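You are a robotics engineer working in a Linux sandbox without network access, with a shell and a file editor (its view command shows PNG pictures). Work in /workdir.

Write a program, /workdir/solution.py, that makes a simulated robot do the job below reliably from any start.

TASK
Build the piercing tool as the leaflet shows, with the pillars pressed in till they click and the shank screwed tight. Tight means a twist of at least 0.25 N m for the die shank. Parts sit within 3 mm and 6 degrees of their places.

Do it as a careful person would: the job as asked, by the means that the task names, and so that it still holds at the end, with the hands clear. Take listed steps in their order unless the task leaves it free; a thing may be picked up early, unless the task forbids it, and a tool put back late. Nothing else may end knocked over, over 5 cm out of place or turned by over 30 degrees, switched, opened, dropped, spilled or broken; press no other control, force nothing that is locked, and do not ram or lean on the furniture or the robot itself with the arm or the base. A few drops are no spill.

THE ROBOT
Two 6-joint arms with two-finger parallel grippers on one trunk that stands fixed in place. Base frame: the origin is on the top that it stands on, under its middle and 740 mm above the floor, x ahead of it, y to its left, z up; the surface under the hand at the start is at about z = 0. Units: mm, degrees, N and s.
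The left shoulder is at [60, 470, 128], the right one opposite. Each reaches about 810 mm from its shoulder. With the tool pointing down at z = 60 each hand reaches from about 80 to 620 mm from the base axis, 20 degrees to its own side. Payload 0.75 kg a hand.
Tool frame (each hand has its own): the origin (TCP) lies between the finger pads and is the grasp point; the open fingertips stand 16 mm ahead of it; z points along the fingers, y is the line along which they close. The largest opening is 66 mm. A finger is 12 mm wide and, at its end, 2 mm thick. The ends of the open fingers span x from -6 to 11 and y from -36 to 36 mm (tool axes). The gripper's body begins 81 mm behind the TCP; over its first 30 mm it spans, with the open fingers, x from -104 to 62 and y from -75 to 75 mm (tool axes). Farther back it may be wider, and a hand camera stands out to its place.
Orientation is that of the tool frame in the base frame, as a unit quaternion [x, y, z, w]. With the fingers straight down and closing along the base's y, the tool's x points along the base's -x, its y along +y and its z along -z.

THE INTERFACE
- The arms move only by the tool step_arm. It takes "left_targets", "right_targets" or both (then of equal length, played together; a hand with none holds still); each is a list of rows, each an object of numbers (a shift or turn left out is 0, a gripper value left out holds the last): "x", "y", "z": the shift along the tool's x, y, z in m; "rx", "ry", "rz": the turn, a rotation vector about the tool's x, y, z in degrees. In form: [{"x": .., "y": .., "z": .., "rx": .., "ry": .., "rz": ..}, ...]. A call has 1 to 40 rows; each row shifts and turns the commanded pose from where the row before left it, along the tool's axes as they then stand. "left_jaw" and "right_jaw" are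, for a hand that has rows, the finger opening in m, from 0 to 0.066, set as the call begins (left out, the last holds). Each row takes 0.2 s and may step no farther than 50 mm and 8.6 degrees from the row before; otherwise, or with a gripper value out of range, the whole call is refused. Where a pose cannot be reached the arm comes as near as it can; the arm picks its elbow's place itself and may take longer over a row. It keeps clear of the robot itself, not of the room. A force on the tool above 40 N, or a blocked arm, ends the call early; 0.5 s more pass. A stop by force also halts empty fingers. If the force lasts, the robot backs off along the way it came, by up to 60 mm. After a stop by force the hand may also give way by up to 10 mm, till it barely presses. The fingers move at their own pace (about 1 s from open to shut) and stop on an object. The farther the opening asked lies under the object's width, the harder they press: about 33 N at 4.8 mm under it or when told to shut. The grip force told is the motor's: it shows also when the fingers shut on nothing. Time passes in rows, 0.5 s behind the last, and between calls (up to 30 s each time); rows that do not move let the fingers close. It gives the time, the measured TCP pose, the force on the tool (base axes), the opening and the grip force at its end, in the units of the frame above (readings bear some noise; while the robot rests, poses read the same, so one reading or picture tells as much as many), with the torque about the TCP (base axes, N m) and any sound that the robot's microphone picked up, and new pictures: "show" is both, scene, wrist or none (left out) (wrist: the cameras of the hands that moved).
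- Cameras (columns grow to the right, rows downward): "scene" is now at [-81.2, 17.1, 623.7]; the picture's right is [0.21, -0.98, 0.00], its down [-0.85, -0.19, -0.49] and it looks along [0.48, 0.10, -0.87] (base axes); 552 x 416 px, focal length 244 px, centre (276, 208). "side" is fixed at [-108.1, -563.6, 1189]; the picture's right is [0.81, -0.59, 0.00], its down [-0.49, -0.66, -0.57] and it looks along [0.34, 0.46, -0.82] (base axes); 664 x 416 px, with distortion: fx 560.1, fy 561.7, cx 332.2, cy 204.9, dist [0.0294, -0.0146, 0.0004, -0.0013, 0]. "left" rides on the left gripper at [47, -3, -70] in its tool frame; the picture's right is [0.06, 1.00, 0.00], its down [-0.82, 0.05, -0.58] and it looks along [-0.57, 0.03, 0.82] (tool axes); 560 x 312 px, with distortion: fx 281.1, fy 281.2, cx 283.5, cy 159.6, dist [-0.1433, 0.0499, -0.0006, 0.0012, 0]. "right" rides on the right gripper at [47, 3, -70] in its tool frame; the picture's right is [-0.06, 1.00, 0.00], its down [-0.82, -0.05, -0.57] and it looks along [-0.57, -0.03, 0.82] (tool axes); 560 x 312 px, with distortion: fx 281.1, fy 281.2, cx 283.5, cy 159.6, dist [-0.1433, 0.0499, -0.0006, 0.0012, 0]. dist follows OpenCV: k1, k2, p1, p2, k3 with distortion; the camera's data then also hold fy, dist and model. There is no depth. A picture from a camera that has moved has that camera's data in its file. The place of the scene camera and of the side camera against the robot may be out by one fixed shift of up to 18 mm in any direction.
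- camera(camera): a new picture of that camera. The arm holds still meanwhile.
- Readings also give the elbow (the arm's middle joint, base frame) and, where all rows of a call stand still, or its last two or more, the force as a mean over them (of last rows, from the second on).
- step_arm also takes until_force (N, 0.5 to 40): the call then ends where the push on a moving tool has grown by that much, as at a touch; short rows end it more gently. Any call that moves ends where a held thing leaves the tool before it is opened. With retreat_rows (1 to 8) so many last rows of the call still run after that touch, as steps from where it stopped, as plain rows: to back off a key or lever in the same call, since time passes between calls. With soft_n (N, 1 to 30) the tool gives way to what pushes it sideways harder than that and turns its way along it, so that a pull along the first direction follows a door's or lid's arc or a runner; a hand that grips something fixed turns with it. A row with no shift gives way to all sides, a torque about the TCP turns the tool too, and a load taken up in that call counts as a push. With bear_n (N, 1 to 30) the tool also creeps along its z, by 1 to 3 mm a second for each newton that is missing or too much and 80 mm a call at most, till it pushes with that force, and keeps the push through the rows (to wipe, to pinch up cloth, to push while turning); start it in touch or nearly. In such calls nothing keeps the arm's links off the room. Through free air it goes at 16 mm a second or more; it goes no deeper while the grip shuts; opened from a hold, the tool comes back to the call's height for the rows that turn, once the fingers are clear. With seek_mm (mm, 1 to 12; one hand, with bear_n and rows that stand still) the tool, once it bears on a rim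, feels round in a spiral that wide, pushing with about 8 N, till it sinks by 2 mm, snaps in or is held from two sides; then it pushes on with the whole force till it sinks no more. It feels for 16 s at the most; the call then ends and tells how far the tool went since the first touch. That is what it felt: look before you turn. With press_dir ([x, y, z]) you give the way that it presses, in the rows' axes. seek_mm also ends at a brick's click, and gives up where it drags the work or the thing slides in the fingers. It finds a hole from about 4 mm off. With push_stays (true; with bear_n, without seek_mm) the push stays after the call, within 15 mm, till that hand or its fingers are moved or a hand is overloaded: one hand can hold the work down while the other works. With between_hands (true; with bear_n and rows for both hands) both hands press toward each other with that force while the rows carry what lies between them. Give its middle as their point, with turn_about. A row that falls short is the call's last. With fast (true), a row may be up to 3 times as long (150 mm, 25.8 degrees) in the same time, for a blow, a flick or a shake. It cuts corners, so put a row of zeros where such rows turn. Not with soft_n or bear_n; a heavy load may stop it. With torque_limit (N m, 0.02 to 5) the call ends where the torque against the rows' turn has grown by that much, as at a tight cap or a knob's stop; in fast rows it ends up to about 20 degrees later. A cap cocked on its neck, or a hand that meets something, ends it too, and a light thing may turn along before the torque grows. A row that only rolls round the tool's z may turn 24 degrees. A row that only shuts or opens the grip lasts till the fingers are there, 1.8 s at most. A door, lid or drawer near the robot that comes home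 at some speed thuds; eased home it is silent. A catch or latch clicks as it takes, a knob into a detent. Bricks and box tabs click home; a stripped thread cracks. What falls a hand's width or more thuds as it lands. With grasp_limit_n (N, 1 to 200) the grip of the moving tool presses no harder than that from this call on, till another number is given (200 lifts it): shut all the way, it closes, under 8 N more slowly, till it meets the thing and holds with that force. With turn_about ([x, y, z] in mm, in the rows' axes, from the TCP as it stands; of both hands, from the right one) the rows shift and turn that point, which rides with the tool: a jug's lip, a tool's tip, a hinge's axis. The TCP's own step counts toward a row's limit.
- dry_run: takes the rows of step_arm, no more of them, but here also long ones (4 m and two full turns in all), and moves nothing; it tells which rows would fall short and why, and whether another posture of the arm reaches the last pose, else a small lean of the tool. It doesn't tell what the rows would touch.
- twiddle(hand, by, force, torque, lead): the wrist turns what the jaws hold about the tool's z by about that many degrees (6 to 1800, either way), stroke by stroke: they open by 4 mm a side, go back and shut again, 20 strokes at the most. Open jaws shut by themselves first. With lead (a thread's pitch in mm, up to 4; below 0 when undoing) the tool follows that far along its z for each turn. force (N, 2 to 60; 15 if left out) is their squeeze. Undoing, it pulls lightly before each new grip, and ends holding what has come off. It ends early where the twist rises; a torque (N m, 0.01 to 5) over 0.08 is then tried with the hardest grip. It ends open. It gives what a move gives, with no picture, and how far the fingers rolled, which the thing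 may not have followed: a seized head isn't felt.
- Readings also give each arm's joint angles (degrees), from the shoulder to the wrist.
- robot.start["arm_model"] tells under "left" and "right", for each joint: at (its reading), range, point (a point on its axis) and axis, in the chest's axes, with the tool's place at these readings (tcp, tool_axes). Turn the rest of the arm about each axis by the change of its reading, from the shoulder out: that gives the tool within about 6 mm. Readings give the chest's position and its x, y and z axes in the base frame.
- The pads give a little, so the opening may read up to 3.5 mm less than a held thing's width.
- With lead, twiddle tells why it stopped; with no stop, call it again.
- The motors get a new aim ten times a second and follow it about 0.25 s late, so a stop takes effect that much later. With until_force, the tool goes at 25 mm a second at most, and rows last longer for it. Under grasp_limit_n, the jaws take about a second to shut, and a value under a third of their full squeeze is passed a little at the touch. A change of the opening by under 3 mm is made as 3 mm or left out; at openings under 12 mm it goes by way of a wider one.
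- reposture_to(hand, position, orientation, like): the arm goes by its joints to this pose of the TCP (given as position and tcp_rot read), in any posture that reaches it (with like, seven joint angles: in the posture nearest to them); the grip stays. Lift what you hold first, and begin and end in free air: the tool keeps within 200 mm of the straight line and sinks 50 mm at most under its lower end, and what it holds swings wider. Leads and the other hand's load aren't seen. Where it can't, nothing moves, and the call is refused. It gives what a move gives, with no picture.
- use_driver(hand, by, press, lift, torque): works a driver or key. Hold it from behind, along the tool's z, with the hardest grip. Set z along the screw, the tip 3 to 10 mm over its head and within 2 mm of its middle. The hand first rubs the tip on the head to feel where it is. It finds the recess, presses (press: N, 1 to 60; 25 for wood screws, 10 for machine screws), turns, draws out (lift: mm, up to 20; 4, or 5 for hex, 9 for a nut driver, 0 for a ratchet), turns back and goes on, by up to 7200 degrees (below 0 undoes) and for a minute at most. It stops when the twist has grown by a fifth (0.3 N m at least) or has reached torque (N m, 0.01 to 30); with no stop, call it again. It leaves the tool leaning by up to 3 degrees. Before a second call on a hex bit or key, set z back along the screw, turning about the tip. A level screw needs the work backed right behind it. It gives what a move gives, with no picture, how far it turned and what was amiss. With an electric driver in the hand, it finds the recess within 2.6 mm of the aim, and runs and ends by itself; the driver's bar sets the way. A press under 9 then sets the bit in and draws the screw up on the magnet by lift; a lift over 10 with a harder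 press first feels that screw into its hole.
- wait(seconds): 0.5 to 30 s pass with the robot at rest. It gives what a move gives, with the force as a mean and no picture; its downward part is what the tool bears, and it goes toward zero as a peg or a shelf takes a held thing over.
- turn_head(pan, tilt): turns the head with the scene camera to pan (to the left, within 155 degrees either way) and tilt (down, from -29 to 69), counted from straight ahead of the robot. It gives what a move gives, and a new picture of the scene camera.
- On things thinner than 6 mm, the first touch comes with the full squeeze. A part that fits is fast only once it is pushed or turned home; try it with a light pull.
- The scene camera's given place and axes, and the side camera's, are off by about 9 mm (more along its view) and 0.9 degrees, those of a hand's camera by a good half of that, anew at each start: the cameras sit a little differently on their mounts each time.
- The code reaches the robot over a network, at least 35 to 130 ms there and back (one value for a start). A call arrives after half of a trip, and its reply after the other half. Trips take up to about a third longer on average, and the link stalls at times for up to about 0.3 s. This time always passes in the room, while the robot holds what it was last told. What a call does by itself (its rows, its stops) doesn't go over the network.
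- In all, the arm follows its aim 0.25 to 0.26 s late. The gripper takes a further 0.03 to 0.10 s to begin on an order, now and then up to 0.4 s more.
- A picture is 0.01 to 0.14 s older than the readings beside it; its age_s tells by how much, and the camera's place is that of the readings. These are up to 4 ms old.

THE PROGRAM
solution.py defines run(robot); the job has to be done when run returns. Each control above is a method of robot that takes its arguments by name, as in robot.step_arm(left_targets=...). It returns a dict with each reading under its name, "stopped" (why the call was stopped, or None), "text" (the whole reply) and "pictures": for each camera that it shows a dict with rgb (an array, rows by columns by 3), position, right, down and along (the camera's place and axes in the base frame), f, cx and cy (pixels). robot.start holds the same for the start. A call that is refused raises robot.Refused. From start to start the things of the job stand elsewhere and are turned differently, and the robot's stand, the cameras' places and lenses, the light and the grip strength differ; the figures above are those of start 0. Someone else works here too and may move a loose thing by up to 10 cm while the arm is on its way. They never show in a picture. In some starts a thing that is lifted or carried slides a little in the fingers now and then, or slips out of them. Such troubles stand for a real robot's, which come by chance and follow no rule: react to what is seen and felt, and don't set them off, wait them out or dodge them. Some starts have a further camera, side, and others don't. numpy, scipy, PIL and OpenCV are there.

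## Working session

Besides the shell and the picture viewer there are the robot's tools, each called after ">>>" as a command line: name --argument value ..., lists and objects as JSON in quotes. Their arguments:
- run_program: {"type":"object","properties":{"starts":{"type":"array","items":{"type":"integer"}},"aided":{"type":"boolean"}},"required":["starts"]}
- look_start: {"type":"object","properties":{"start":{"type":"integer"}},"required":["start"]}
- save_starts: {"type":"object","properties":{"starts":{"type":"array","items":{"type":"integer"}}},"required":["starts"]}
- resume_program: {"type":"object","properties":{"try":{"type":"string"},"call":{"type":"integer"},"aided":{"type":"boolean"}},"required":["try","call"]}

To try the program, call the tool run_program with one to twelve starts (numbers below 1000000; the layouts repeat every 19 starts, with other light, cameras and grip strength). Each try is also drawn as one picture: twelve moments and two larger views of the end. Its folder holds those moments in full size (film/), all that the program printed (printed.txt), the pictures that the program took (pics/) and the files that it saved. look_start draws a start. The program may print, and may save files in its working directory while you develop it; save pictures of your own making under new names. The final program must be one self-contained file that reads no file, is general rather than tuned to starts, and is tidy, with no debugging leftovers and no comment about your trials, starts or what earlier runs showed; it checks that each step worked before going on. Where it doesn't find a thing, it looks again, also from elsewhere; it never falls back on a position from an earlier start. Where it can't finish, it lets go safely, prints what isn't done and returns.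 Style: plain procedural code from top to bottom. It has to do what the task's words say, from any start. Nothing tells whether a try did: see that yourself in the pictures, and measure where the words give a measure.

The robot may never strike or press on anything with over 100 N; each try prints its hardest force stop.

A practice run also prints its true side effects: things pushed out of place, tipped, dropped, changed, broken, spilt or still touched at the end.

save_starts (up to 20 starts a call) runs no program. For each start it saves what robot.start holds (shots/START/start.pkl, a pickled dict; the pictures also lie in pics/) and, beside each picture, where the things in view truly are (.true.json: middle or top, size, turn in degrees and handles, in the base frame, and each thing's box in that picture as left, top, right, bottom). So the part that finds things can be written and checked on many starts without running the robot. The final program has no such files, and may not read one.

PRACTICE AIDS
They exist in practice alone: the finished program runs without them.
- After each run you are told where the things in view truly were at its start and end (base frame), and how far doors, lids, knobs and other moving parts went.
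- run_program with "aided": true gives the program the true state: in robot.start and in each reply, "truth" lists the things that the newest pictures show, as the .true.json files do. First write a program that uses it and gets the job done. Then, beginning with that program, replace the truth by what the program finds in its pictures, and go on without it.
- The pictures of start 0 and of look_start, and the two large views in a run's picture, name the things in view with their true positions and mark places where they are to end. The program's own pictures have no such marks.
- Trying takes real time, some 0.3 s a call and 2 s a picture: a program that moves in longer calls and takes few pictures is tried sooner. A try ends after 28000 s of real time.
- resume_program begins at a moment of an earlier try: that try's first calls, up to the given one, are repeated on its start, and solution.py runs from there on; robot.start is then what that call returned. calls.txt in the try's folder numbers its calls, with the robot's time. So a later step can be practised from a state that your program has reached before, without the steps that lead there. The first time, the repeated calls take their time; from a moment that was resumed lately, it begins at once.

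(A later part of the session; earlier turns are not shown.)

```bash
cd /workdir; head -20 runs/004_start3/printed.txt
```

```text
left t 1.7 cmd [330. 300. 300.] err [-1.4  2.  -1.2] rot [ 0.6  0.3 -0.5] F [-1.6, 1.7, -1.6] w 66.1 None
left t 4.1 cmd [644.1 413.  230.3] err [-3.6  0.3 -5.2] rot [0.1 1.4 0.1] F [-5.4, 0.9, -2.2] w 66.1 None
left t 5.3 cmd [642.3 325.  230.3] err [-1.5  0.6 -3.5] rot [ 0.6  1.  -0.4] F [-5.9, 1.5, -3.3] w 66.1 None
left t 6.6 cmd [640.6 238.  230.3] err [-0.4  5.7 -4.5] rot [ 0.8  0.7 -0.5] F [-2.7, 2.1, -1.0] w 66.1 None
left t 7.4 cmd [638.8 150.  230.3] err [ 1.6 92.9 -4.9] rot [ 0.8  0.7 -0.2] F [-1.6, 0.4, 0.5] w 66.1 None
left t 8.2 cmd [637.1  63.  230.3] err [  3.3 176.3  -4.4] rot [ 0.6  0.3 -0.2] F [0.4, 0.1, 0.9] w 66.1 None
left t 9.6 cmd [592.3  63.  150.3] err [  3.6 175.6 -15.1] rot [1.1 1.3 0. ] F [4.5, -3.1, 0.7] w 66.1 None
left t 10.8 cmd [594.  150.  150.3] err [  3.1 173.9 -13.3] rot [0.8 1.  0.3] F [4.8, -1.7, 0.7] w 66.1 None
left t 12.0 cmd [595.8 238.  150.3] err [  2.  173.5 -11.8] rot [0.3 1.1 0.2] F [5.0, -1.3, 0.1] w 66.1 None
left t 13.2 cmd [597.5 325.  150.3] err [  1.7 173.1 -12. ] rot [-0.1  1.1  0.2] F [2.2, -0.1, 0.2] w 66.1 None
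left t 14.5 cmd [599.3 413.  150.3] err [ -2.1 171.8  -5.4] rot [-0.3  0.5  0.2] F [-4.0, -0.6, -1.4] w 66.1 None
left t 15.7 cmd [554.5 413.   70.3] err [  3.7 170.2 -10. ] rot [-0.6  0.9 -0.3] F [4.6, 0.5, -0.4] w 66.1 None
left t 17.1 cmd [552.1 293.   70.3] err [  1.8 174.4  -9.1] rot [-0.1  0.9 -0.3] F [4.3, 0.7, -0.6] w 66.1 None
left t 18.7 cmd [548.5 113.   70.3] err [ -1.2 176.   -4.1] rot [ 0.6  0.5 -0.3] F [-3.2, 1.5, 0.1] w 66.1 None
left t 21.3 cmd [330. 300. 300.] err [  2.  172.9  -9.2] rot [0.1 0.8 0. ] F [-0.5, 0.0, -1.1] w 66.1 None
left t 22.5 cmd [330. 300. 200.] err [  2.9 173.4  -0.7] rot [ 0.  -0.2  0. ] F [1.5, -0.3, 1.3] w 66.1 None
left t 23.7 cmd [335. 207. 200.] err [ -1.4 177.2  -4. ] rot [ 0.3  0.3 -0.2] F [-2.0, 1.5, -1.9] w 66.1 None
left t 24.9 cmd [355. 207. 114.] err [  3.  172.1   1.4] rot [ 0.  -0.5  0. ] F [-0.1, -1.0, 0.5] w 66.1 None
left t 25.9 cmd [335. 207.  59.] err [  5.2 175.5   2.1] rot [ 0.  -0.6  0.1] F [1.1, 0.2, 1.5] w 66.1 None
left t 27.3 cmd [335. 207. 200.] err [  0.6 175.9 -10.7] rot [0.5 0.9 0.1] F [-0.2, 0.2, -2.0] w 66.1 None
```

```bash
cd /workdir; python3 -c "
import pickle,cv2,numpy as np
L=pickle.load(open('runs/004_start3/log.pkl','rb'))
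for i in (3,4,5): print(L[i]['r']['text'],'\n',[k for k in L[i]['r']])
ims=[l['r']['pictures']['left']['rgb'][::-1,::-1,::-1] for l in L[1:14]]
ims=[ims[i] for i in (0,1,2,5,6,7,8,9,10,11,12,12)]
cv2.imwrite('v/a.png',np.vstack([np.hstack(ims[i:i+3]) for i in (0,3,6,9)]))
print(L[3]['r']['truth'].__class__, len(L[3]['r']['truth']))
"; sed -n 20,40p runs/004_start3/printed.txt
```

```text
time: 6.6
left_position: [640.2, 243.7, 225.8]
left_tcp_rot: [0.006, 0.972, 0.006, 0.236]
left_wrist_force: [-2.7, 2.1, -1.0]
left_moment: [0.01, 0.01, -0.06]
left_grip_width: 66.1
left_finger_force: 0.0
left_joint angles: [25.0, 50.0, 0.0, 14.7, -11.6, 90.4, 21.6]
left_elbow: [303.0, 357.0, 274.9]
left hand out of reach, approached as far as the arm can: row 3 (row 3: the arm is stretched; short by 5.0 mm and 0.0 degrees)
right_position: [394.7, -470.1, 202.2]
right_tcp_rot: [0.002, 1.0, -0.002, -0.01]
right_wrist_force: [1.5, -0.3, 0.1]
right_moment: [0.01, 0.0, 0.01]
right_grip_width: 66.1
right_finger_force: 0.1
right_joint angles: [0.1, -3.7, 0.0, 99.3, -0.2, 85.5, 0.3]
right_elbow: [99.9, -470.2, 431.0]
left joints allow a turn about the tool's z of: [190.0, -150.0]
chest position: [-0.1, -0.1, 127.8]
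chest axes: [[1.0, 0.0, 0.0], [0.0, 1.0, 0.0], [0.0, 0.0, 1.0]]
head pan, tilt: [20.0, 58.2] 
 ['stopped', 'text', 'time', 'left_position', 'left_tcp_rot', 'left_wrist_force', 'left_moment', 'left_grip_width', 'left_finger_force', 'left_joint angles', 'left_elbow', 'left hand out of reach, approached as far as the arm can', 'right_position', 'right_tcp_rot', 'right_wrist_force', 'right_moment', 'right_grip_width', 'right_finger_force', 'right_joint angles', 'right_elbow', "left joints allow a turn about the tool's z of", 'chest position', 'chest axes', 'head pan, tilt', 'truth', 'pictures']
time: 7.4
left_position: [640.4, 242.9, 225.4]
left_tcp_rot: [0.003, 0.972, 0.006, 0.236]
left_wrist_force: [-1.6, 0.4, 0.5]
left_moment: [0.02, 0.01, -0.02]
left_grip_width: 66.1
left_finger_force: 0.1
left_joint angles: [25.1, 51.0, 0.0, 12.8, -11.8, 91.3, 21.8]
left_elbow: [305.0, 354.9, 270.9]
left hand out of reach, approached as far as the arm can: row 1 (row 1: the arm is stretched; short by 26.0 mm and 0.0 degrees)
right_position: [394.7, -470.0, 202.2]
right_tcp_rot: [0.002, 1.0, -0.002, -0.01]
right_wrist_force: [0.7, 1.0, 0.5]
right_moment: [0.05, 0.04, 0.02]
right_grip_width: 66.1
right_finger_force: 0.0
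right_joint angles: [0.1, -3.7, 0.0, 99.3, -0.2, 85.5, 0.3]
right_elbow: [99.9, -470.2, 431.0]
left joints allow a turn about the tool's z of: [190.0, -150.0]
chest position: [-0.1, -0.1, 127.8]
chest axes: [[1.0, 0.0, 0.0], [0.0, 1.0, 0.0], [0.0, 0.0, 1.0]]
head pan, tilt: [20.0, 58.2] 
 ['stopped', 'text', 'time', 'left_position', 'left_tcp_rot', 'left_wrist_force', 'left_moment', 'left_grip_width', 'left_finger_force', 'left_joint angles', 'left_elbow', 'left hand out of reach, approached as far as the arm can', 'right_position', 'right_tcp_rot', 'right_wrist_force', 'right_moment', 'right_grip_width', 'right_finger_force', 'right_joint angles', 'right_elbow', "left joints allow a turn about the tool's z of", 'chest position', 'chest axes', 'head pan, tilt', 'truth', 'pictures']
time: 8.2
left_position: [640.4, 239.3, 225.9]
left_tcp_rot: [0.003, 0.971, 0.005, 0.239]
left_wrist_force: [0.4, 0.1, 0.9]
left_moment: [-0.01, 0.05, -0.04]
left_grip_width: 66.1
left_finger_force: 0.1
left_joint angles: [25.5, 51.3, 0.0, 12.3, -11.9, 91.3, 22.2]
left_elbow: [305.0, 353.2, 269.0]
left hand out of reach, approached as far as the arm can: row 1 (row 1: the arm is stretched; short by 25.0 mm and 0.0 degrees)
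right_position: [394.7, -470.0, 202.2]
right_tcp_rot: [0.002, 1.0, -0.002, -0.01]
right_wrist_force: [0.3, -0.4, 0.2]
right_moment: [-0.02, 0.0, -0.01]
right_grip_width: 66.1
right_finger_force: 0.0
right_joint angles: [0.1, -3.7, 0.0, 99.3, -0.2, 85.5, 0.3]
right_elbow: [99.9, -470.2, 431.0]
left joints allow a turn about the tool's z of: [190.0, -150.0]
chest position: [-0.1, -0.1, 127.8]
chest axes: [[1.0, 0.0, 0.0], [0.0, 1.0, 0.0], [0.0, 0.0, 1.0]]
head pan, tilt: [20.0, 58.2] 
 ['stopped', 'text', 'time', 'left_position', 'left_tcp_rot', 'left_wrist_force', 'left_moment', 'left_grip_width', 'left_finger_force', 'left_joint angles', 'left_elbow', 'left hand out of reach, approached as far as the arm can', 'right_position', 'right_tcp_rot', 'right_wrist_force', 'right_moment', 'right_grip_width', 'right_finger_force', 'right_joint angles', 'right_elbow', "left joints allow a turn about the tool's z of", 'chest position', 'chest axes', 'head pan, tilt', 'truth', 'pictures']
<class 'list'> 16
left t 27.3 cmd [335. 207. 200.] err [  0.6 175.9 -10.7] rot [0.5 0.9 0.1] F [-0.2, 0.2, -2.0] w 66.1 None
left t 29.7 cmd [507. 522. 200.] err [  0.6 172.5  -6.6] rot [-0.6  0.5  0.3] F [-4.8, -2.1, -1.8] w 66.1 None
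left t 30.9 cmd [527. 522. 106.] err [  3.6 176.2   1.2] rot [-0.2 -0.3 -0.1] F [1.0, 0.6, 0.5] w 66.1 None
left t 31.9 cmd [507. 522.  51.] err [  5.9 170.4  -9.1] rot [-0.8  0.7  0. ] F [3.6, 2.1, -0.6] w 66.1 None
left t 33.3 cmd [507. 522. 200.] err [  3.2 171.  -15.5] rot [-1.   1.3  0. ] F [-1.0, -1.2, -2.1] w 66.1 None
left t 35.7 cmd [216. 371. 200.] err [  4.7 174.2  -3.4] rot [-0.2 -0.6  0. ] F [0.7, 0.9, 1.4] w 66.1 None
left t 36.9 cmd [236. 371. 107.] err [  3.3 174.5   0.3] rot [-0.1 -0.7 -0.1] F [0.5, 1.0, 0.3] w 66.1 None
left t 37.9 cmd [216. 371.  52.] err [  5.8 173.4  -0.2] rot [ 0.  -0.7 -0.1] F [-0.3, -1.5, 1.1] w 66.1 None
left t 39.3 cmd [216. 371. 200.] err [  1.  171.7  -9. ] rot [-0.6  0.5 -0.2] F [0.4, -0.6, -0.6] w 66.1 None
left t 41.3 cmd [ 97. 159. 200.] err [  2.4 178.9  -8.4] rot [ 1.  -0.5 -0.2] F [0.2, 1.2, -1.6] w 66.1 None
left t 42.5 cmd [117. 159. 100.] err [  3.9 174.3  -1.9] rot [ 0.  -0.8  0.1] F [-1.3, -0.2, 1.6] w 66.1 None
left t 43.3 cmd [ 97. 159.  45.] err [ 22.2 175.2  43.4] rot [ 0.1 -0.8  0. ] F [0.8, 0.3, 0.1] w 66.1 None
left t 44.8 cmd [ 97. 159. 200.] err [ 18.7 176.5  36.6] rot [ 0.8 -0.6  0. ] F [0.8, 1.4, -2.3] w 66.1 None
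left t 47.1 cmd [311. 422. 200.] err [ 14.7 170.6  40.4] rot [-0.6  0.5  0.1] F [-1.1, -1.4, -2.1] w 66.1 None
left t 48.1 cmd [331. 422. 130.] err [ 18.8 174.8  45.9] rot [-0.1 -0.6 -0.1] F [-0.2, 1.4, 0.9] w 66.1 None
left t 49.2 cmd [311. 422.  75.] err [ 21.4 171.8  45.2] rot [-0.2 -0.5  0. ] F [1.2, -0.6, 0.2] w 66.1 None
left t 50.5 cmd [311. 422. 200.] err [ 17.8 170.8  34.7] rot [-0.8  0.9 -0.1] F [0.0, 0.2, -0.9] w 66.1 None
left t 52.3 cmd [136. 291. 200.] err [ 20.1 173.5  43.4] rot [-0.2 -0.9 -0.2] F [0.9, -0.4, 1.5] w 66.1 None
left t 53.5 cmd [156. 291. 113.] err [ 19.1 172.8  45.4] rot [-0.2 -0.9  0. ] F [0.3, -0.6, 2.1] w 66.1 None
left t 54.5 cmd [136. 291.  58.] err [ 22.1 173.6  46.5] rot [-0.1 -0.6  0. ] F [0.7, 2.2, 1.3] w 66.1 None
left t 56.0 cmd [136. 291. 200.] err [ 17.1 173.3  38.5] rot [-0.1 -0.2 -0.1] F [-0.5, -0.1, -1.9] w 66.1 None
```

View /workdir/v/a.png

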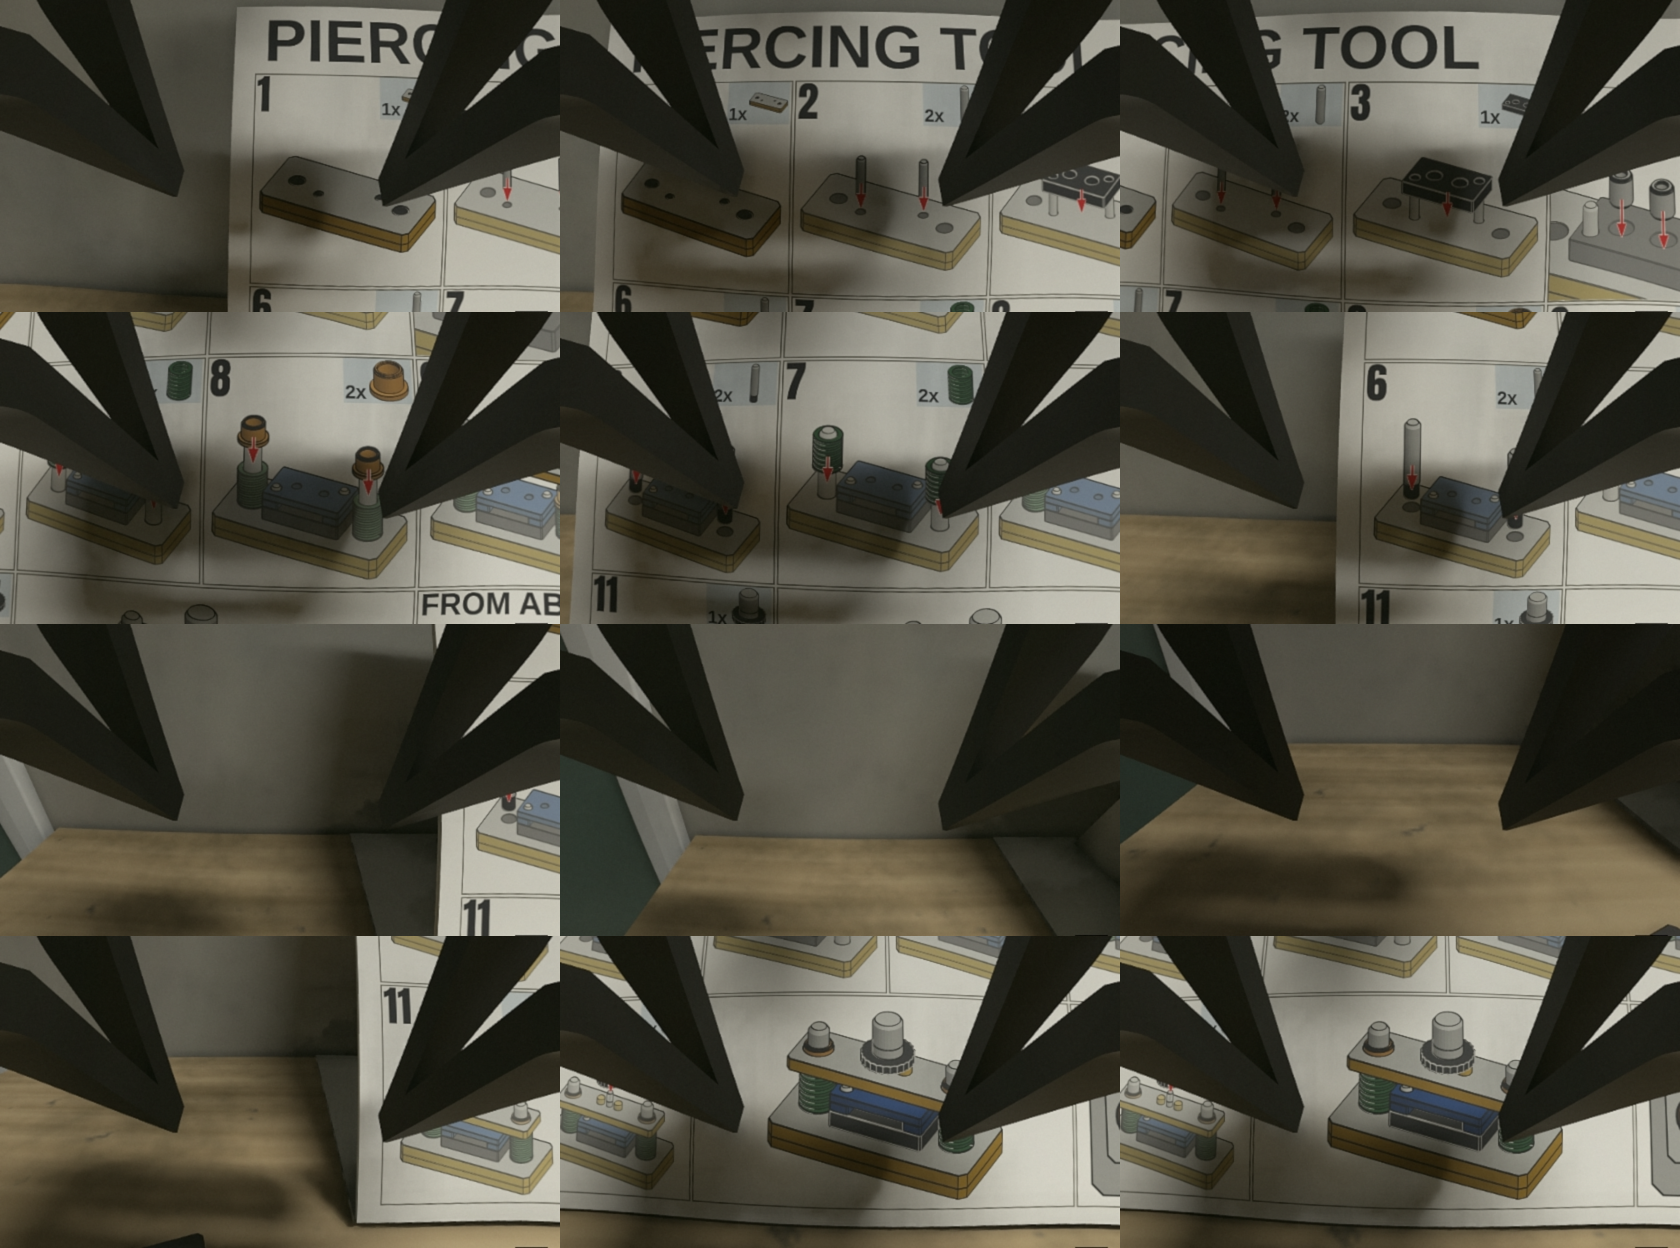

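```bash
cd /workdir/dev; cat > kin.py <<'EOF'
import numpy as np
from scipy.spatial.transform import Rotation as Rot
def rot(axis,deg): return Rot.from_rotvec(np.array(axis,float)/np.linalg.norm(axis)*deg,degrees=True).as_matrix()
def fk_model(m,q):
    R=np.eye(3);t=np.zeros(3);pts=[];axs=[]
    for a,p,q0,qq in zip(m['axis'],m['point'],m['at'],q):
        if not any(a): continue
        pts.append(R@p+t);axs.append(R@a)
        Q=rot(a,qq-q0);p=np.array(p)
        t=R@(p-Q@p)+t;R=R@Q
    return R@m['tcp']+t, R@np.array(m['tool_axes']).T,pts,axs
EOF
python3 -c "
from kin import *
import pickle
np.set_printoptions(suppress=True,precision=2,linewidth=150)
for s in (0,3,5):
  d=pickle.load(open(f'../shots/{s}/start.pkl','rb'))
  for h in ('left','right'):
    p,R,pts,axs=fk_model(d['arm_model'][h],[0]*7)
    print(h,p,R.round(3).tolist());print(np.hstack([pts,axs]))
d=pickle.load(open(f'../shots/3/start.pkl','rb'))
L=pickle.load(open('../runs/004_start3/log.pkl','rb'))
for l in L[::4]:
    r=l['r'];p,R,_,_=fk_model(d['arm_model']['left'],r['left_joint angles'])
    print(p+[0,0,128]-r['left_position'],Rot.from_matrix(R@Rot.from_quat(r['left_tcp_rot']).as_matrix().T).as_rotvec(degrees=True), r['chest position'], r['left_joint angles'])
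print(L[41-2]['r']['text'])
for l in L:
    for k in l['r']:
        if 'reach' in k: print(k,l['r'][k])
"
```

```text
left [119.42 470.04 799.77] [[1.0, 0.001, -0.001], [-0.001, 1.0, 0.0], [0.001, -0.0, 1.0]]
[[ 60.   470.   -48.     0.     0.    -1.  ]
 [ 60.   470.     0.    -0.     1.     0.  ]
 [119.53 469.95 300.08  -0.     1.     0.  ]
 [119.6  469.99 500.08   0.     0.    -1.  ]
 [119.58 470.   600.02   0.     1.    -0.  ]
 [119.5  469.96 704.74   0.    -0.    -1.  ]]
right [ 119.55 -469.95  799.75] [[1.0, -0.001, -0.001], [0.001, 1.0, 0.0], [0.001, -0.0, 1.0]]
[[  60.   -470.    -48.      0.      0.      1.  ]
 [  60.   -470.      0.      0.      1.      0.  ]
 [ 119.59 -470.01  300.05    0.      1.     -0.  ]
 [ 119.65 -469.98  500.04    0.     -0.      1.  ]
 [ 119.63 -470.01  600.01    0.      1.     -0.  ]
 [ 119.64 -469.95  704.73    0.      0.      1.  ]]
left [119.66 470.04 799.78] [[1.0, 0.001, -0.001], [-0.001, 1.0, 0.0], [0.001, -0.0, 1.0]]
[[ 60.   470.   -48.     0.     0.    -1.  ]
 [ 60.   470.     0.     0.     1.     0.  ]
 [119.61 469.97 300.04   0.     1.     0.  ]
 [119.66 470.02 500.04  -0.    -0.    -1.  ]
 [119.64 470.04 600.05   0.     1.    -0.  ]
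 [119.65 470.04 704.87  -0.    -0.    -1.  ]]
right [ 119.38 -469.95  799.65] [[1.0, -0.001, -0.001], [0.001, 1.0, 0.0], [0.001, -0.0, 1.0]]
[[  60.   -470.    -48.      0.      0.      1.  ]
 [  60.   -470.      0.      0.      1.      0.  ]
 [ 119.58 -469.96  299.99    0.      1.      0.  ]
 [ 119.57 -470.02  499.95   -0.      0.      1.  ]
 [ 119.51 -470.05  599.92    0.      1.     -0.  ]
 [ 119.5  -469.99  704.64    0.      0.      1.  ]]
left [119.34 470.   799.81] [[1.0, 0.001, -0.001], [-0.001, 1.0, -0.0], [0.001, 0.0, 1.0]]
[[ 60.   470.   -48.     0.     0.    -1.  ]
 [ 60.   470.     0.    -0.     1.     0.  ]
 [119.5  469.99 300.03  -0.     1.    -0.  ]
 [119.48 469.95 500.01   0.     0.    -1.  ]
 [119.47 470.01 600.06  -0.     1.     0.  ]
 [119.41 469.98 704.78   0.     0.    -1.  ]]
right [ 119.45 -470.01  799.72] [[1.0, -0.001, -0.001], [0.001, 1.0, -0.0], [0.001, 0.0, 1.0]]
[[  60.   -470.    -48.      0.      0.      1.  ]
 [  60.   -470.     -0.     -0.      1.      0.  ]
 [ 119.54 -470.    300.01   -0.      1.     -0.  ]
 [ 119.56 -470.03  500.06    0.     -0.      1.  ]
 [ 119.57 -470.02  599.98   -0.      1.     -0.  ]
 [ 119.52 -470.01  704.7     0.     -0.      1.  ]]
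[-0.   -0.15  0.19] [ 0.08 -0.08  0.1 ] [-0.1, -0.1, 127.8] [32.3, -6.3, 0.0, 83.6, -0.4, 103.3, 31.8]
[0.29 0.21 0.14] [ 0.03 -0.1  -0.01] [-0.1, -0.1, 127.8] [25.1, 51.0, 0.0, 12.8, -11.8, 91.3, 21.8]
[ 0.07 -0.13  0.58] [-0.08 -0.05  0.02] [-0.1, -0.1, 127.8] [7.6, 20.3, 0.0, 83.5, -4.9, 49.6, 10.0]
[-0.19 -0.13 -0.42] [-0.    0.04 -0.04] [-0.1, -0.1, 127.8] [0.3, 17.6, 0.0, 104.0, 0.1, 31.4, -0.1]
[-0.01 -0.06 -0.11] [-0.12 -0.03  0.07] [-0.1, -0.1, 127.8] [17.5, -13.0, 0.0, 110.3, -0.1, 83.1, 17.3]
[-0.21  0.36 -0.37] [-0.05  0.09 -0.04] [-0.1, -0.1, 127.8] [-26.8, 31.1, 0.0, 51.5, 0.3, 98.2, -26.5]
[ 0.01 -0.06 -0.11] [ 0.04  0.   -0.03] [-0.1, -0.1, 127.8] [-25.5, -35.1, 0.0, 127.3, 0.4, 87.4, -25.6]
[-0.19  0.03 -0.25] [ 0.13  0.01 -0.01] [-0.1, -0.1, 127.8] [74.5, -42.5, 0.0, 132.2, -0.7, 91.3, 74.2]
[ 0.21 -0.29  0.  ] [ 0.05 -0.08 -0.07] [-0.1, -0.1, 127.8] [-24.9, -12.2, 0.0, 101.0, 0.3, 91.8, -24.9]
[-0.26 -0.17  0.36] [-0.01 -0.01  0.03] [-0.1, -0.1, 127.8] [3.0, -51.1, 0.0, 125.5, 0.2, 104.7, 2.8]
[-0.13 -0.2   0.39] [ 0.01  0.   -0.07] [-0.1, -0.1, 127.8] [-0.8, 20.1, 0.0, 59.5, 0.1, 100.9, -0.9]
[-0.09  0.28 -0.29] [-0.05  0.11  0.07] [-0.1, -0.1, 127.8] [4.0, 24.9, 0.0, 51.9, 0.1, 103.8, 3.7]
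[ 0.07 -0.35 -0.1 ] [-0.15  0.11 -0.12] [-0.1, -0.1, 127.8] [-12.3, 11.4, 0.0, 72.9, 0.2, 96.6, -12.1]
[ 0.18  0.14 -0.29] [0.07 0.03 0.05] [-0.1, -0.1, 127.8] [34.6, 16.8, 0.0, 64.7, -0.3, 99.2, 34.1]
time: 56.0
left_position: [153.1, 464.3, 238.5]
left_tcp_rot: [0.001, 1.0, -0.001, 0.002]
left_wrist_force: [-0.5, -0.1, -1.9]
left_moment: [-0.06, -0.03, -0.02]
left_grip_width: 66.1
left_finger_force: 0.2
left_joint angles: [3.3, -51.4, 0.0, 126.6, 0.1, 104.7, 3.2]
left_elbow: [-136.7, 481.3, 362.1]
right_position: [394.5, -469.7, 202.2]
right_tcp_rot: [0.002, 1.0, -0.002, -0.009]
right_wrist_force: [-0.3, -0.4, 0.2]
right_moment: [0.01, 0.02, 0.0]
right_grip_width: 66.1
right_finger_force: 0.0
right_joint angles: [0.2, -3.8, 0.0, 99.4, -0.2, 85.4, 0.3]
right_elbow: [99.9, -470.2, 431.0]
left joints allow a turn about the tool's z of: [170.0, -170.0]
chest position: [-0.1, -0.1, 127.8]
chest axes: [[1.0, 0.0, 0.0], [0.0, 1.0, 0.0], [0.0, 0.0, 1.0]]
head pan, tilt: [20.0, 58.2]
left hand out of reach, approached as far as the arm can row 3 (row 3: the arm is stretched; short by 5.0 mm and 0.0 degrees)
left hand out of reach, approached as far as the arm can row 1 (row 1: the arm is stretched; short by 26.0 mm and 0.0 degrees)
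left hand out of reach, approached as far as the arm can row 1 (row 1: the arm is stretched; short by 25.0 mm and 0.0 degrees)
left hand out of reach, approached as far as the arm can row 1 (row 1: the arm would meet the robot's body; short by 19.0 mm and 0.0 degrees)
```

```bash
cd /workdir; cat > dev/lib0.py <<'EOF'
import numpy as np, cv2, time, pickle
from scipy.spatial.transform import Rotation as Rot
np.set_printoptions(suppress=True,precision=2,linewidth=170)
DOWN = np.array([[-1.,0,0],[0,1,0],[0,0,-1]])
def Rz(d): return Rot.from_euler('z',d,degrees=True).as_matrix()
def Ry(d): return Rot.from_euler('y',d,degrees=True).as_matrix()
def Rx(d): return Rot.from_euler('x',d,degrees=True).as_matrix()
SH={'left':np.array([60,470,128.]),'right':np.array([60,-470,128.])}
SG={'left':np.array([-1,1,1,-1,1,-1.]),'right':np.ones(6)}
def fk(h,q):
    q=np.array(q)*SG[h]
    R=Rz(q[0])@Ry(q[1]);p=SH[h]+R@[59.55,0,300]
    R=R@Ry(q[2]);p=p+R@[0,0,300]
    R=R@Rz(q[3])@Ry(q[4])@Rz(q[5])
    return p+R@[0,0,199.7],R
def ik(h,p,R):
    w=p-R[:,2]*199.7-SH[h]
    a=np.arctan2(w[1],w[0]);r=np.hypot(w[0],w[1]);d=np.linalg.norm(w)
    L1=np.hypot(59.55,300);L2=300;o=np.arctan2(59.55,300)
    c=(d*d-L1*L1-L2*L2)/(2*L1*L2)
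    if abs(c)>1: return None
    e=np.arccos(c)
    s=np.arctan2(r,w[2])-np.arctan2(L2*np.sin(e),L1+L2*np.cos(e))-o
    q=np.degrees([a,s,e+o])
    M=(Rz(q[0])@Ry(q[1]+q[2])).T@R
    return np.r_[q,Rot.from_matrix(M).as_euler('ZYZ',degrees=True)]*SG[h]
def joints(r,h): return np.delete(np.array(r[h+'_joint angles']),2)
def pose(r,h): return np.array(r[h+'_position'],float), Rot.from_quat(r[h+'_tcp_rot']).as_matrix()
def rows_to(p0,R0,p1,R1,mm=40,deg=8,nmin=1):
    rv=Rot.from_matrix(R0.T@R1).as_rotvec(degrees=True)
    n=int(max(nmin,np.ceil(np.linalg.norm(p1-p0)/mm),np.ceil(np.linalg.norm(rv)/deg)))
    out=[];R=R0
    for i in range(n):
        d=R.T@(p1-p0)/n/1000
        out.append(dict(x=d[0],y=d[1],z=d[2],rx=rv[0]/n,ry=rv[1]/n,rz=rv[2]/n))
        R=R@Rot.from_rotvec(rv/n,degrees=True).as_matrix()
    return [{k:float(v) for k,v in o.items()} for o in out]
class S: pass
def init(robot):
    S.robot=robot; S.r=robot.start; S.cmd={h:pose(robot.start,h) for h in('left','right')}; S.log=[]
def go(h,p,R,jaw=None,mm=40,deg=8,tag='',rest=0,**kw):
    p=np.array(p,float)
    if ik(h,p,R) is None:
        print('unreachable',h,p); return None
    rows=rows_to(*S.cmd[h],p,R,mm,deg)+[{}]*rest
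    while rows:
        a={h+'_targets':rows[:40]}; rows=rows[40:]
        if jaw is not None: a[h+'_jaw']=jaw/1000
        S.r=S.robot.step_arm(**a,**kw)
    S.cmd[h]=(p,R)
    q,Q=pose(S.r,h)
    print(h,tag,'t',S.r['time'],'cmd',p.round(1),'err',(q-p).round(1),'dq',joints(S.r,h)-ik(h,p,R),'F',S.r[h+'_wrist_force'],'w',S.r[h+'_grip_width'],S.r['stopped'],[S.r[k] for k in S.r if 'reach' in k])
    S.log.append(dict(h=h,cmd=(p,R),r=S.r,tag=tag))
    if any('reach' in k for k in S.r): S.cmd[h]=(q,Q)
    return S.r
EOF
cat dev/lib0.py > solution.py; cat >> solution.py <<'EOF'
def run(robot):
    init(robot)
    h='left'
    go(h,[330,300,300],DOWN)
    R=Rz(-15)@Ry(-45)@DOWN
    n=np.array([-0.92,0.2,0.3])
    for z,ys in ((215,(147,60)),(135,(60,147)),(55,(90,))):
        for y in ys:
            c=np.array([564+z*0.56+ (y-235)*0.02,y,z])+n*140
            go(h,c-R@np.array([47,-3,-70])+[0,0,8],R,show='wrist',tag='leaf')
    go(h,[330,300,300],DOWN)
    # close looks at the parts
    for name,(x,y,z) in dict(shoe=(330,207,24),block=(502,522,16),bridge=(211,371,17),plate=(102,159,24),spring=(306,422,40),bush=(131,291,23),button=(491,306,22),punch=(506,263,38),shank=(435,384,42),rack=(400,67,90)).items():
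        p=S.cmd[h][0].copy(); p[2]=200
        go(h,p,DOWN)
        go(h,[x+5,y,200],DOWN)
        go(h,[x+25,y,z+70],DOWN,show='wrist',tag=name)
        go(h,[x-25,y,z+35],DOWN,show='wrist',tag=name)
    go(h,[330,300,300],DOWN)
    pickle.dump(S.log,open('log.pkl','wb'))
EOF
```

```text
(no output)
```

>>> run_program --starts '[3]'

```text
start 3: the program ran to its end; ended at 68 s after 47 calls; force stops 0; side effects: none; picture: runs/005_start3/film.png
truly, at the start (base frame, mm): die shoe middle [330.0, 207.0, 12.0], turned -98.0 degrees; die block middle [502.0, 522.0, 8.0], turned -68.0 degrees; stripper bridge middle [211.0, 371.0, 9.0], turned 177.0 degrees; punch plate middle [92.0, 159.0, 17.0], turned 139.0 degrees; dowel pin middle [395.0, 70.0, 31.0], turned -91.0 degrees; die button middle [388.0, -27.0, 11.0], turned 58.0 degrees; die spring middle [306.0, 422.0, 20.0], turned 160.0 degrees; pillar bush middle [469.0, 171.0, 12.0], turned 89.0 degrees; piercing punch middle [320.0, -31.0, 19.0], turned 158.0 degrees; dowel pin middle [395.0, 24.0, 31.0], turned -91.0 degrees; die button middle [491.0, 306.0, 11.0], turned 103.0 degrees; die spring middle [382.0, 520.0, 20.0], turned 169.0 degrees; pillar bush middle [131.0, 291.0, 12.0], turned 172.0 degrees; piercing punch middle [506.0, 263.0, 19.0], turned 58.0 degrees; die shank middle [435.0, 384.0, 21.0], turned 86.0 degrees; guide pillar middle [443.0, 70.0, 56.0], turned -91.0 degrees
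truly, at the end (base frame, mm): die shoe middle [330.0, 207.0, 12.0], turned -98.0 degrees; die block middle [502.0, 522.0, 8.0], turned -68.0 degrees; stripper bridge middle [211.0, 371.0, 9.0], turned 177.0 degrees; punch plate middle [92.0, 159.0, 17.0], turned 139.0 degrees; dowel pin middle [395.0, 70.0, 31.0], turned -91.0 degrees; die button middle [388.0, -27.0, 11.0], turned 58.0 degrees; die spring middle [306.0, 422.0, 20.0], turned 160.0 degrees; pillar bush middle [469.0, 171.0, 12.0], turned 89.0 degrees; piercing punch middle [320.0, -31.0, 19.0], turned 158.0 degrees; dowel pin middle [395.0, 24.0, 31.0], turned -91.0 degrees; die button middle [491.0, 306.0, 11.0], turned 103.0 degrees; die spring middle [382.0, 520.0, 20.0], turned 169.0 degrees; pillar bush middle [131.0, 291.0, 12.0], turned 172.0 degrees; piercing punch middle [506.0, 263.0, 19.0], turned 58.0 degrees; die shank middle [435.0, 384.0, 21.0], turned 86.0 degrees; guide pillar middle [443.0, 70.0, 56.0], turned -91.0 degrees
.  93.] err [2.6 0.7 3. ] dq [ 0.11 -0.26 -0.4  -0.9   0.55  0.51] F [0.0, -0.3, 0.9] w 66.1 None []
left bush t 43.8 cmd [106. 291.  58.] err [4.9 1.7 0.7] dq [-0.59 -0.06 -0.08 -1.1   0.24 -0.09] F [0.3, 0.8, 0.9] w 66.1 None []
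left  t 45.2 cmd [106. 291. 200.] err [ 2.9  3.8 -9.7] dq [-0.09  0.5   1.66 -1.   -0.76  0.11] F [-0.1, 0.5, -0.5] w 66.1 None []
left  t 47.8 cmd [496. 306. 200.] err [-2.8  1.2 -3. ] dq [ 0.29 -0.19  0.94 -0.6  -0.05  0.39] F [-3.9, 1.0, -1.7] w 66.1 None []
left button t 49.0 cmd [516. 306.  92.] err [ 1.3 -2.   3.8] dq [ 0.42  0.05 -0.75 -0.6   0.6   0.42] F [-0.2, -0.1, 0.7] w 66.1 None []
left button t 50.0 cmd [466. 306.  57.] err [ 3.4  2.5 -8.5] dq [-0.2   1.75 -1.08 -0.6   0.43 -0.2 ] F [3.0, -1.1, 0.1] w 66.1 None []
left  t 51.4 cmd [466. 306. 200.] err [  1.9   2.3 -13.7] dq [-0.1   1.43  0.52 -0.6  -0.25 -0.2 ] F [-0.5, 1.0, -1.2] w 66.1 None []
left  t 52.4 cmd [511. 263. 200.] err [ 0.8  3.3 -4.4] dq [-0.15  0.28  0.34 -0.6   0.08 -0.45] F [-5.1, 2.0, -1.6] w 66.1 None []
left punch t 53.6 cmd [531. 263. 108.] err [ 1.9 -1.7  2.3] dq [ 0.27  0.42 -1.15 -0.6   0.63  0.37] F [-0.6, -0.5, 1.1] w 66.1 None []
left punch t 54.6 cmd [481. 263.  73.] err [ 3.1  2.5 -8.8] dq [-0.18  1.74 -1.07 -0.6   0.63 -0.28] F [4.3, -0.9, -0.1] w 66.1 None []
left  t 56.0 cmd [481. 263. 200.] err [  2.4   2.6 -14.8] dq [-0.18  1.64  0.34 -0.6   0.01 -0.28] F [0.8, 0.8, -2.4] w 66.1 None []
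left  t 57.4 cmd [440. 384. 200.] err [ 4.2 -1.6 -5.6] dq [ 0.35  1.45 -0.77 -0.5   0.12  0.55] F [2.9, -0.5, 0.4] w 66.1 None []
left shank t 58.6 cmd [460. 384. 112.] err [ 2.6 -2.1  4.8] dq [ 0.47  0.05 -1.03 -0.5   0.67  0.47] F [-0.4, -1.6, 2.5] w 66.1 None []
left shank t 59.6 cmd [410. 384.  77.] err [ 5.   2.2 -2.7] dq [-0.3   1.34 -1.22 -0.5   0.59 -0.2 ] F [3.0, 0.3, -0.6] w 66.1 None []
left  t 61.0 cmd [410. 384. 200.] err [ 1.1  3.1 -9. ] dq [-0.3   1.09  0.38 -0.5  -0.17 -0.2 ] F [-0.4, 0.8, -1.6] w 66.1 None []
left  t 63.4 cmd [405.  67. 200.] err [ 1.8  1.3 -6.1] dq [ 0.07  0.98 -0.69 -0.7   0.71 -0.63] F [-2.7, 3.8, -1.7] w 66.1 None []
left rack t 64.4 cmd [425.  67. 160.] err [ 1.3 -1.2 -0.3] dq [ 0.27  1.18 -2.13 -0.7   1.14  0.17] F [1.0, -0.8, 0.7] w 66.1 None []
left rack t 65.4 cmd [375.  67. 125.] err [  3.7   0.7 -14.9] dq [-0.09  2.24 -1.01 -0.8   0.57 -0.39] F [3.0, -4.2, 0.1] w 66.1 None []
left  t 67.6 cmd [330. 300. 300.] err [ 2.5 -3.5 -5.8] dq [ 0.7   1.13 -0.12 -0.7  -0.11  0.6 ] F [0.5, -1.2, 0.1] w 66.1 None []
```

```bash
cd /workdir; python3 -c "
import pickle,cv2,numpy as np
L=pickle.load(open('runs/005_start3/log.pkl','rb'))
ims=[l['r']['pictures']['left']['rgb'][::-1,::-1,::-1] for l in L if l['tag']=='leaf']
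print(len(ims))
ims=(ims+[ims[0]*0]*6)[:6]
cv2.imwrite('v/a.png',np.vstack([np.hstack(ims[i:i+3]) for i in (0,3)]))
ims=[l['r']['pictures']['left']['rgb'][::-1,::-1,::-1] for l in L if l['tag'] not in('leaf','')]
print(len(ims))
cv2.imwrite('v/b.png',np.vstack([np.hstack(ims[i:i+2]) for i in (0,2,4,6)]))
cv2.imwrite('v/c.png',np.vstack([np.hstack(ims[i:i+3]) for i in (8,11,14,17)]))
"
```

```text
4
20
```

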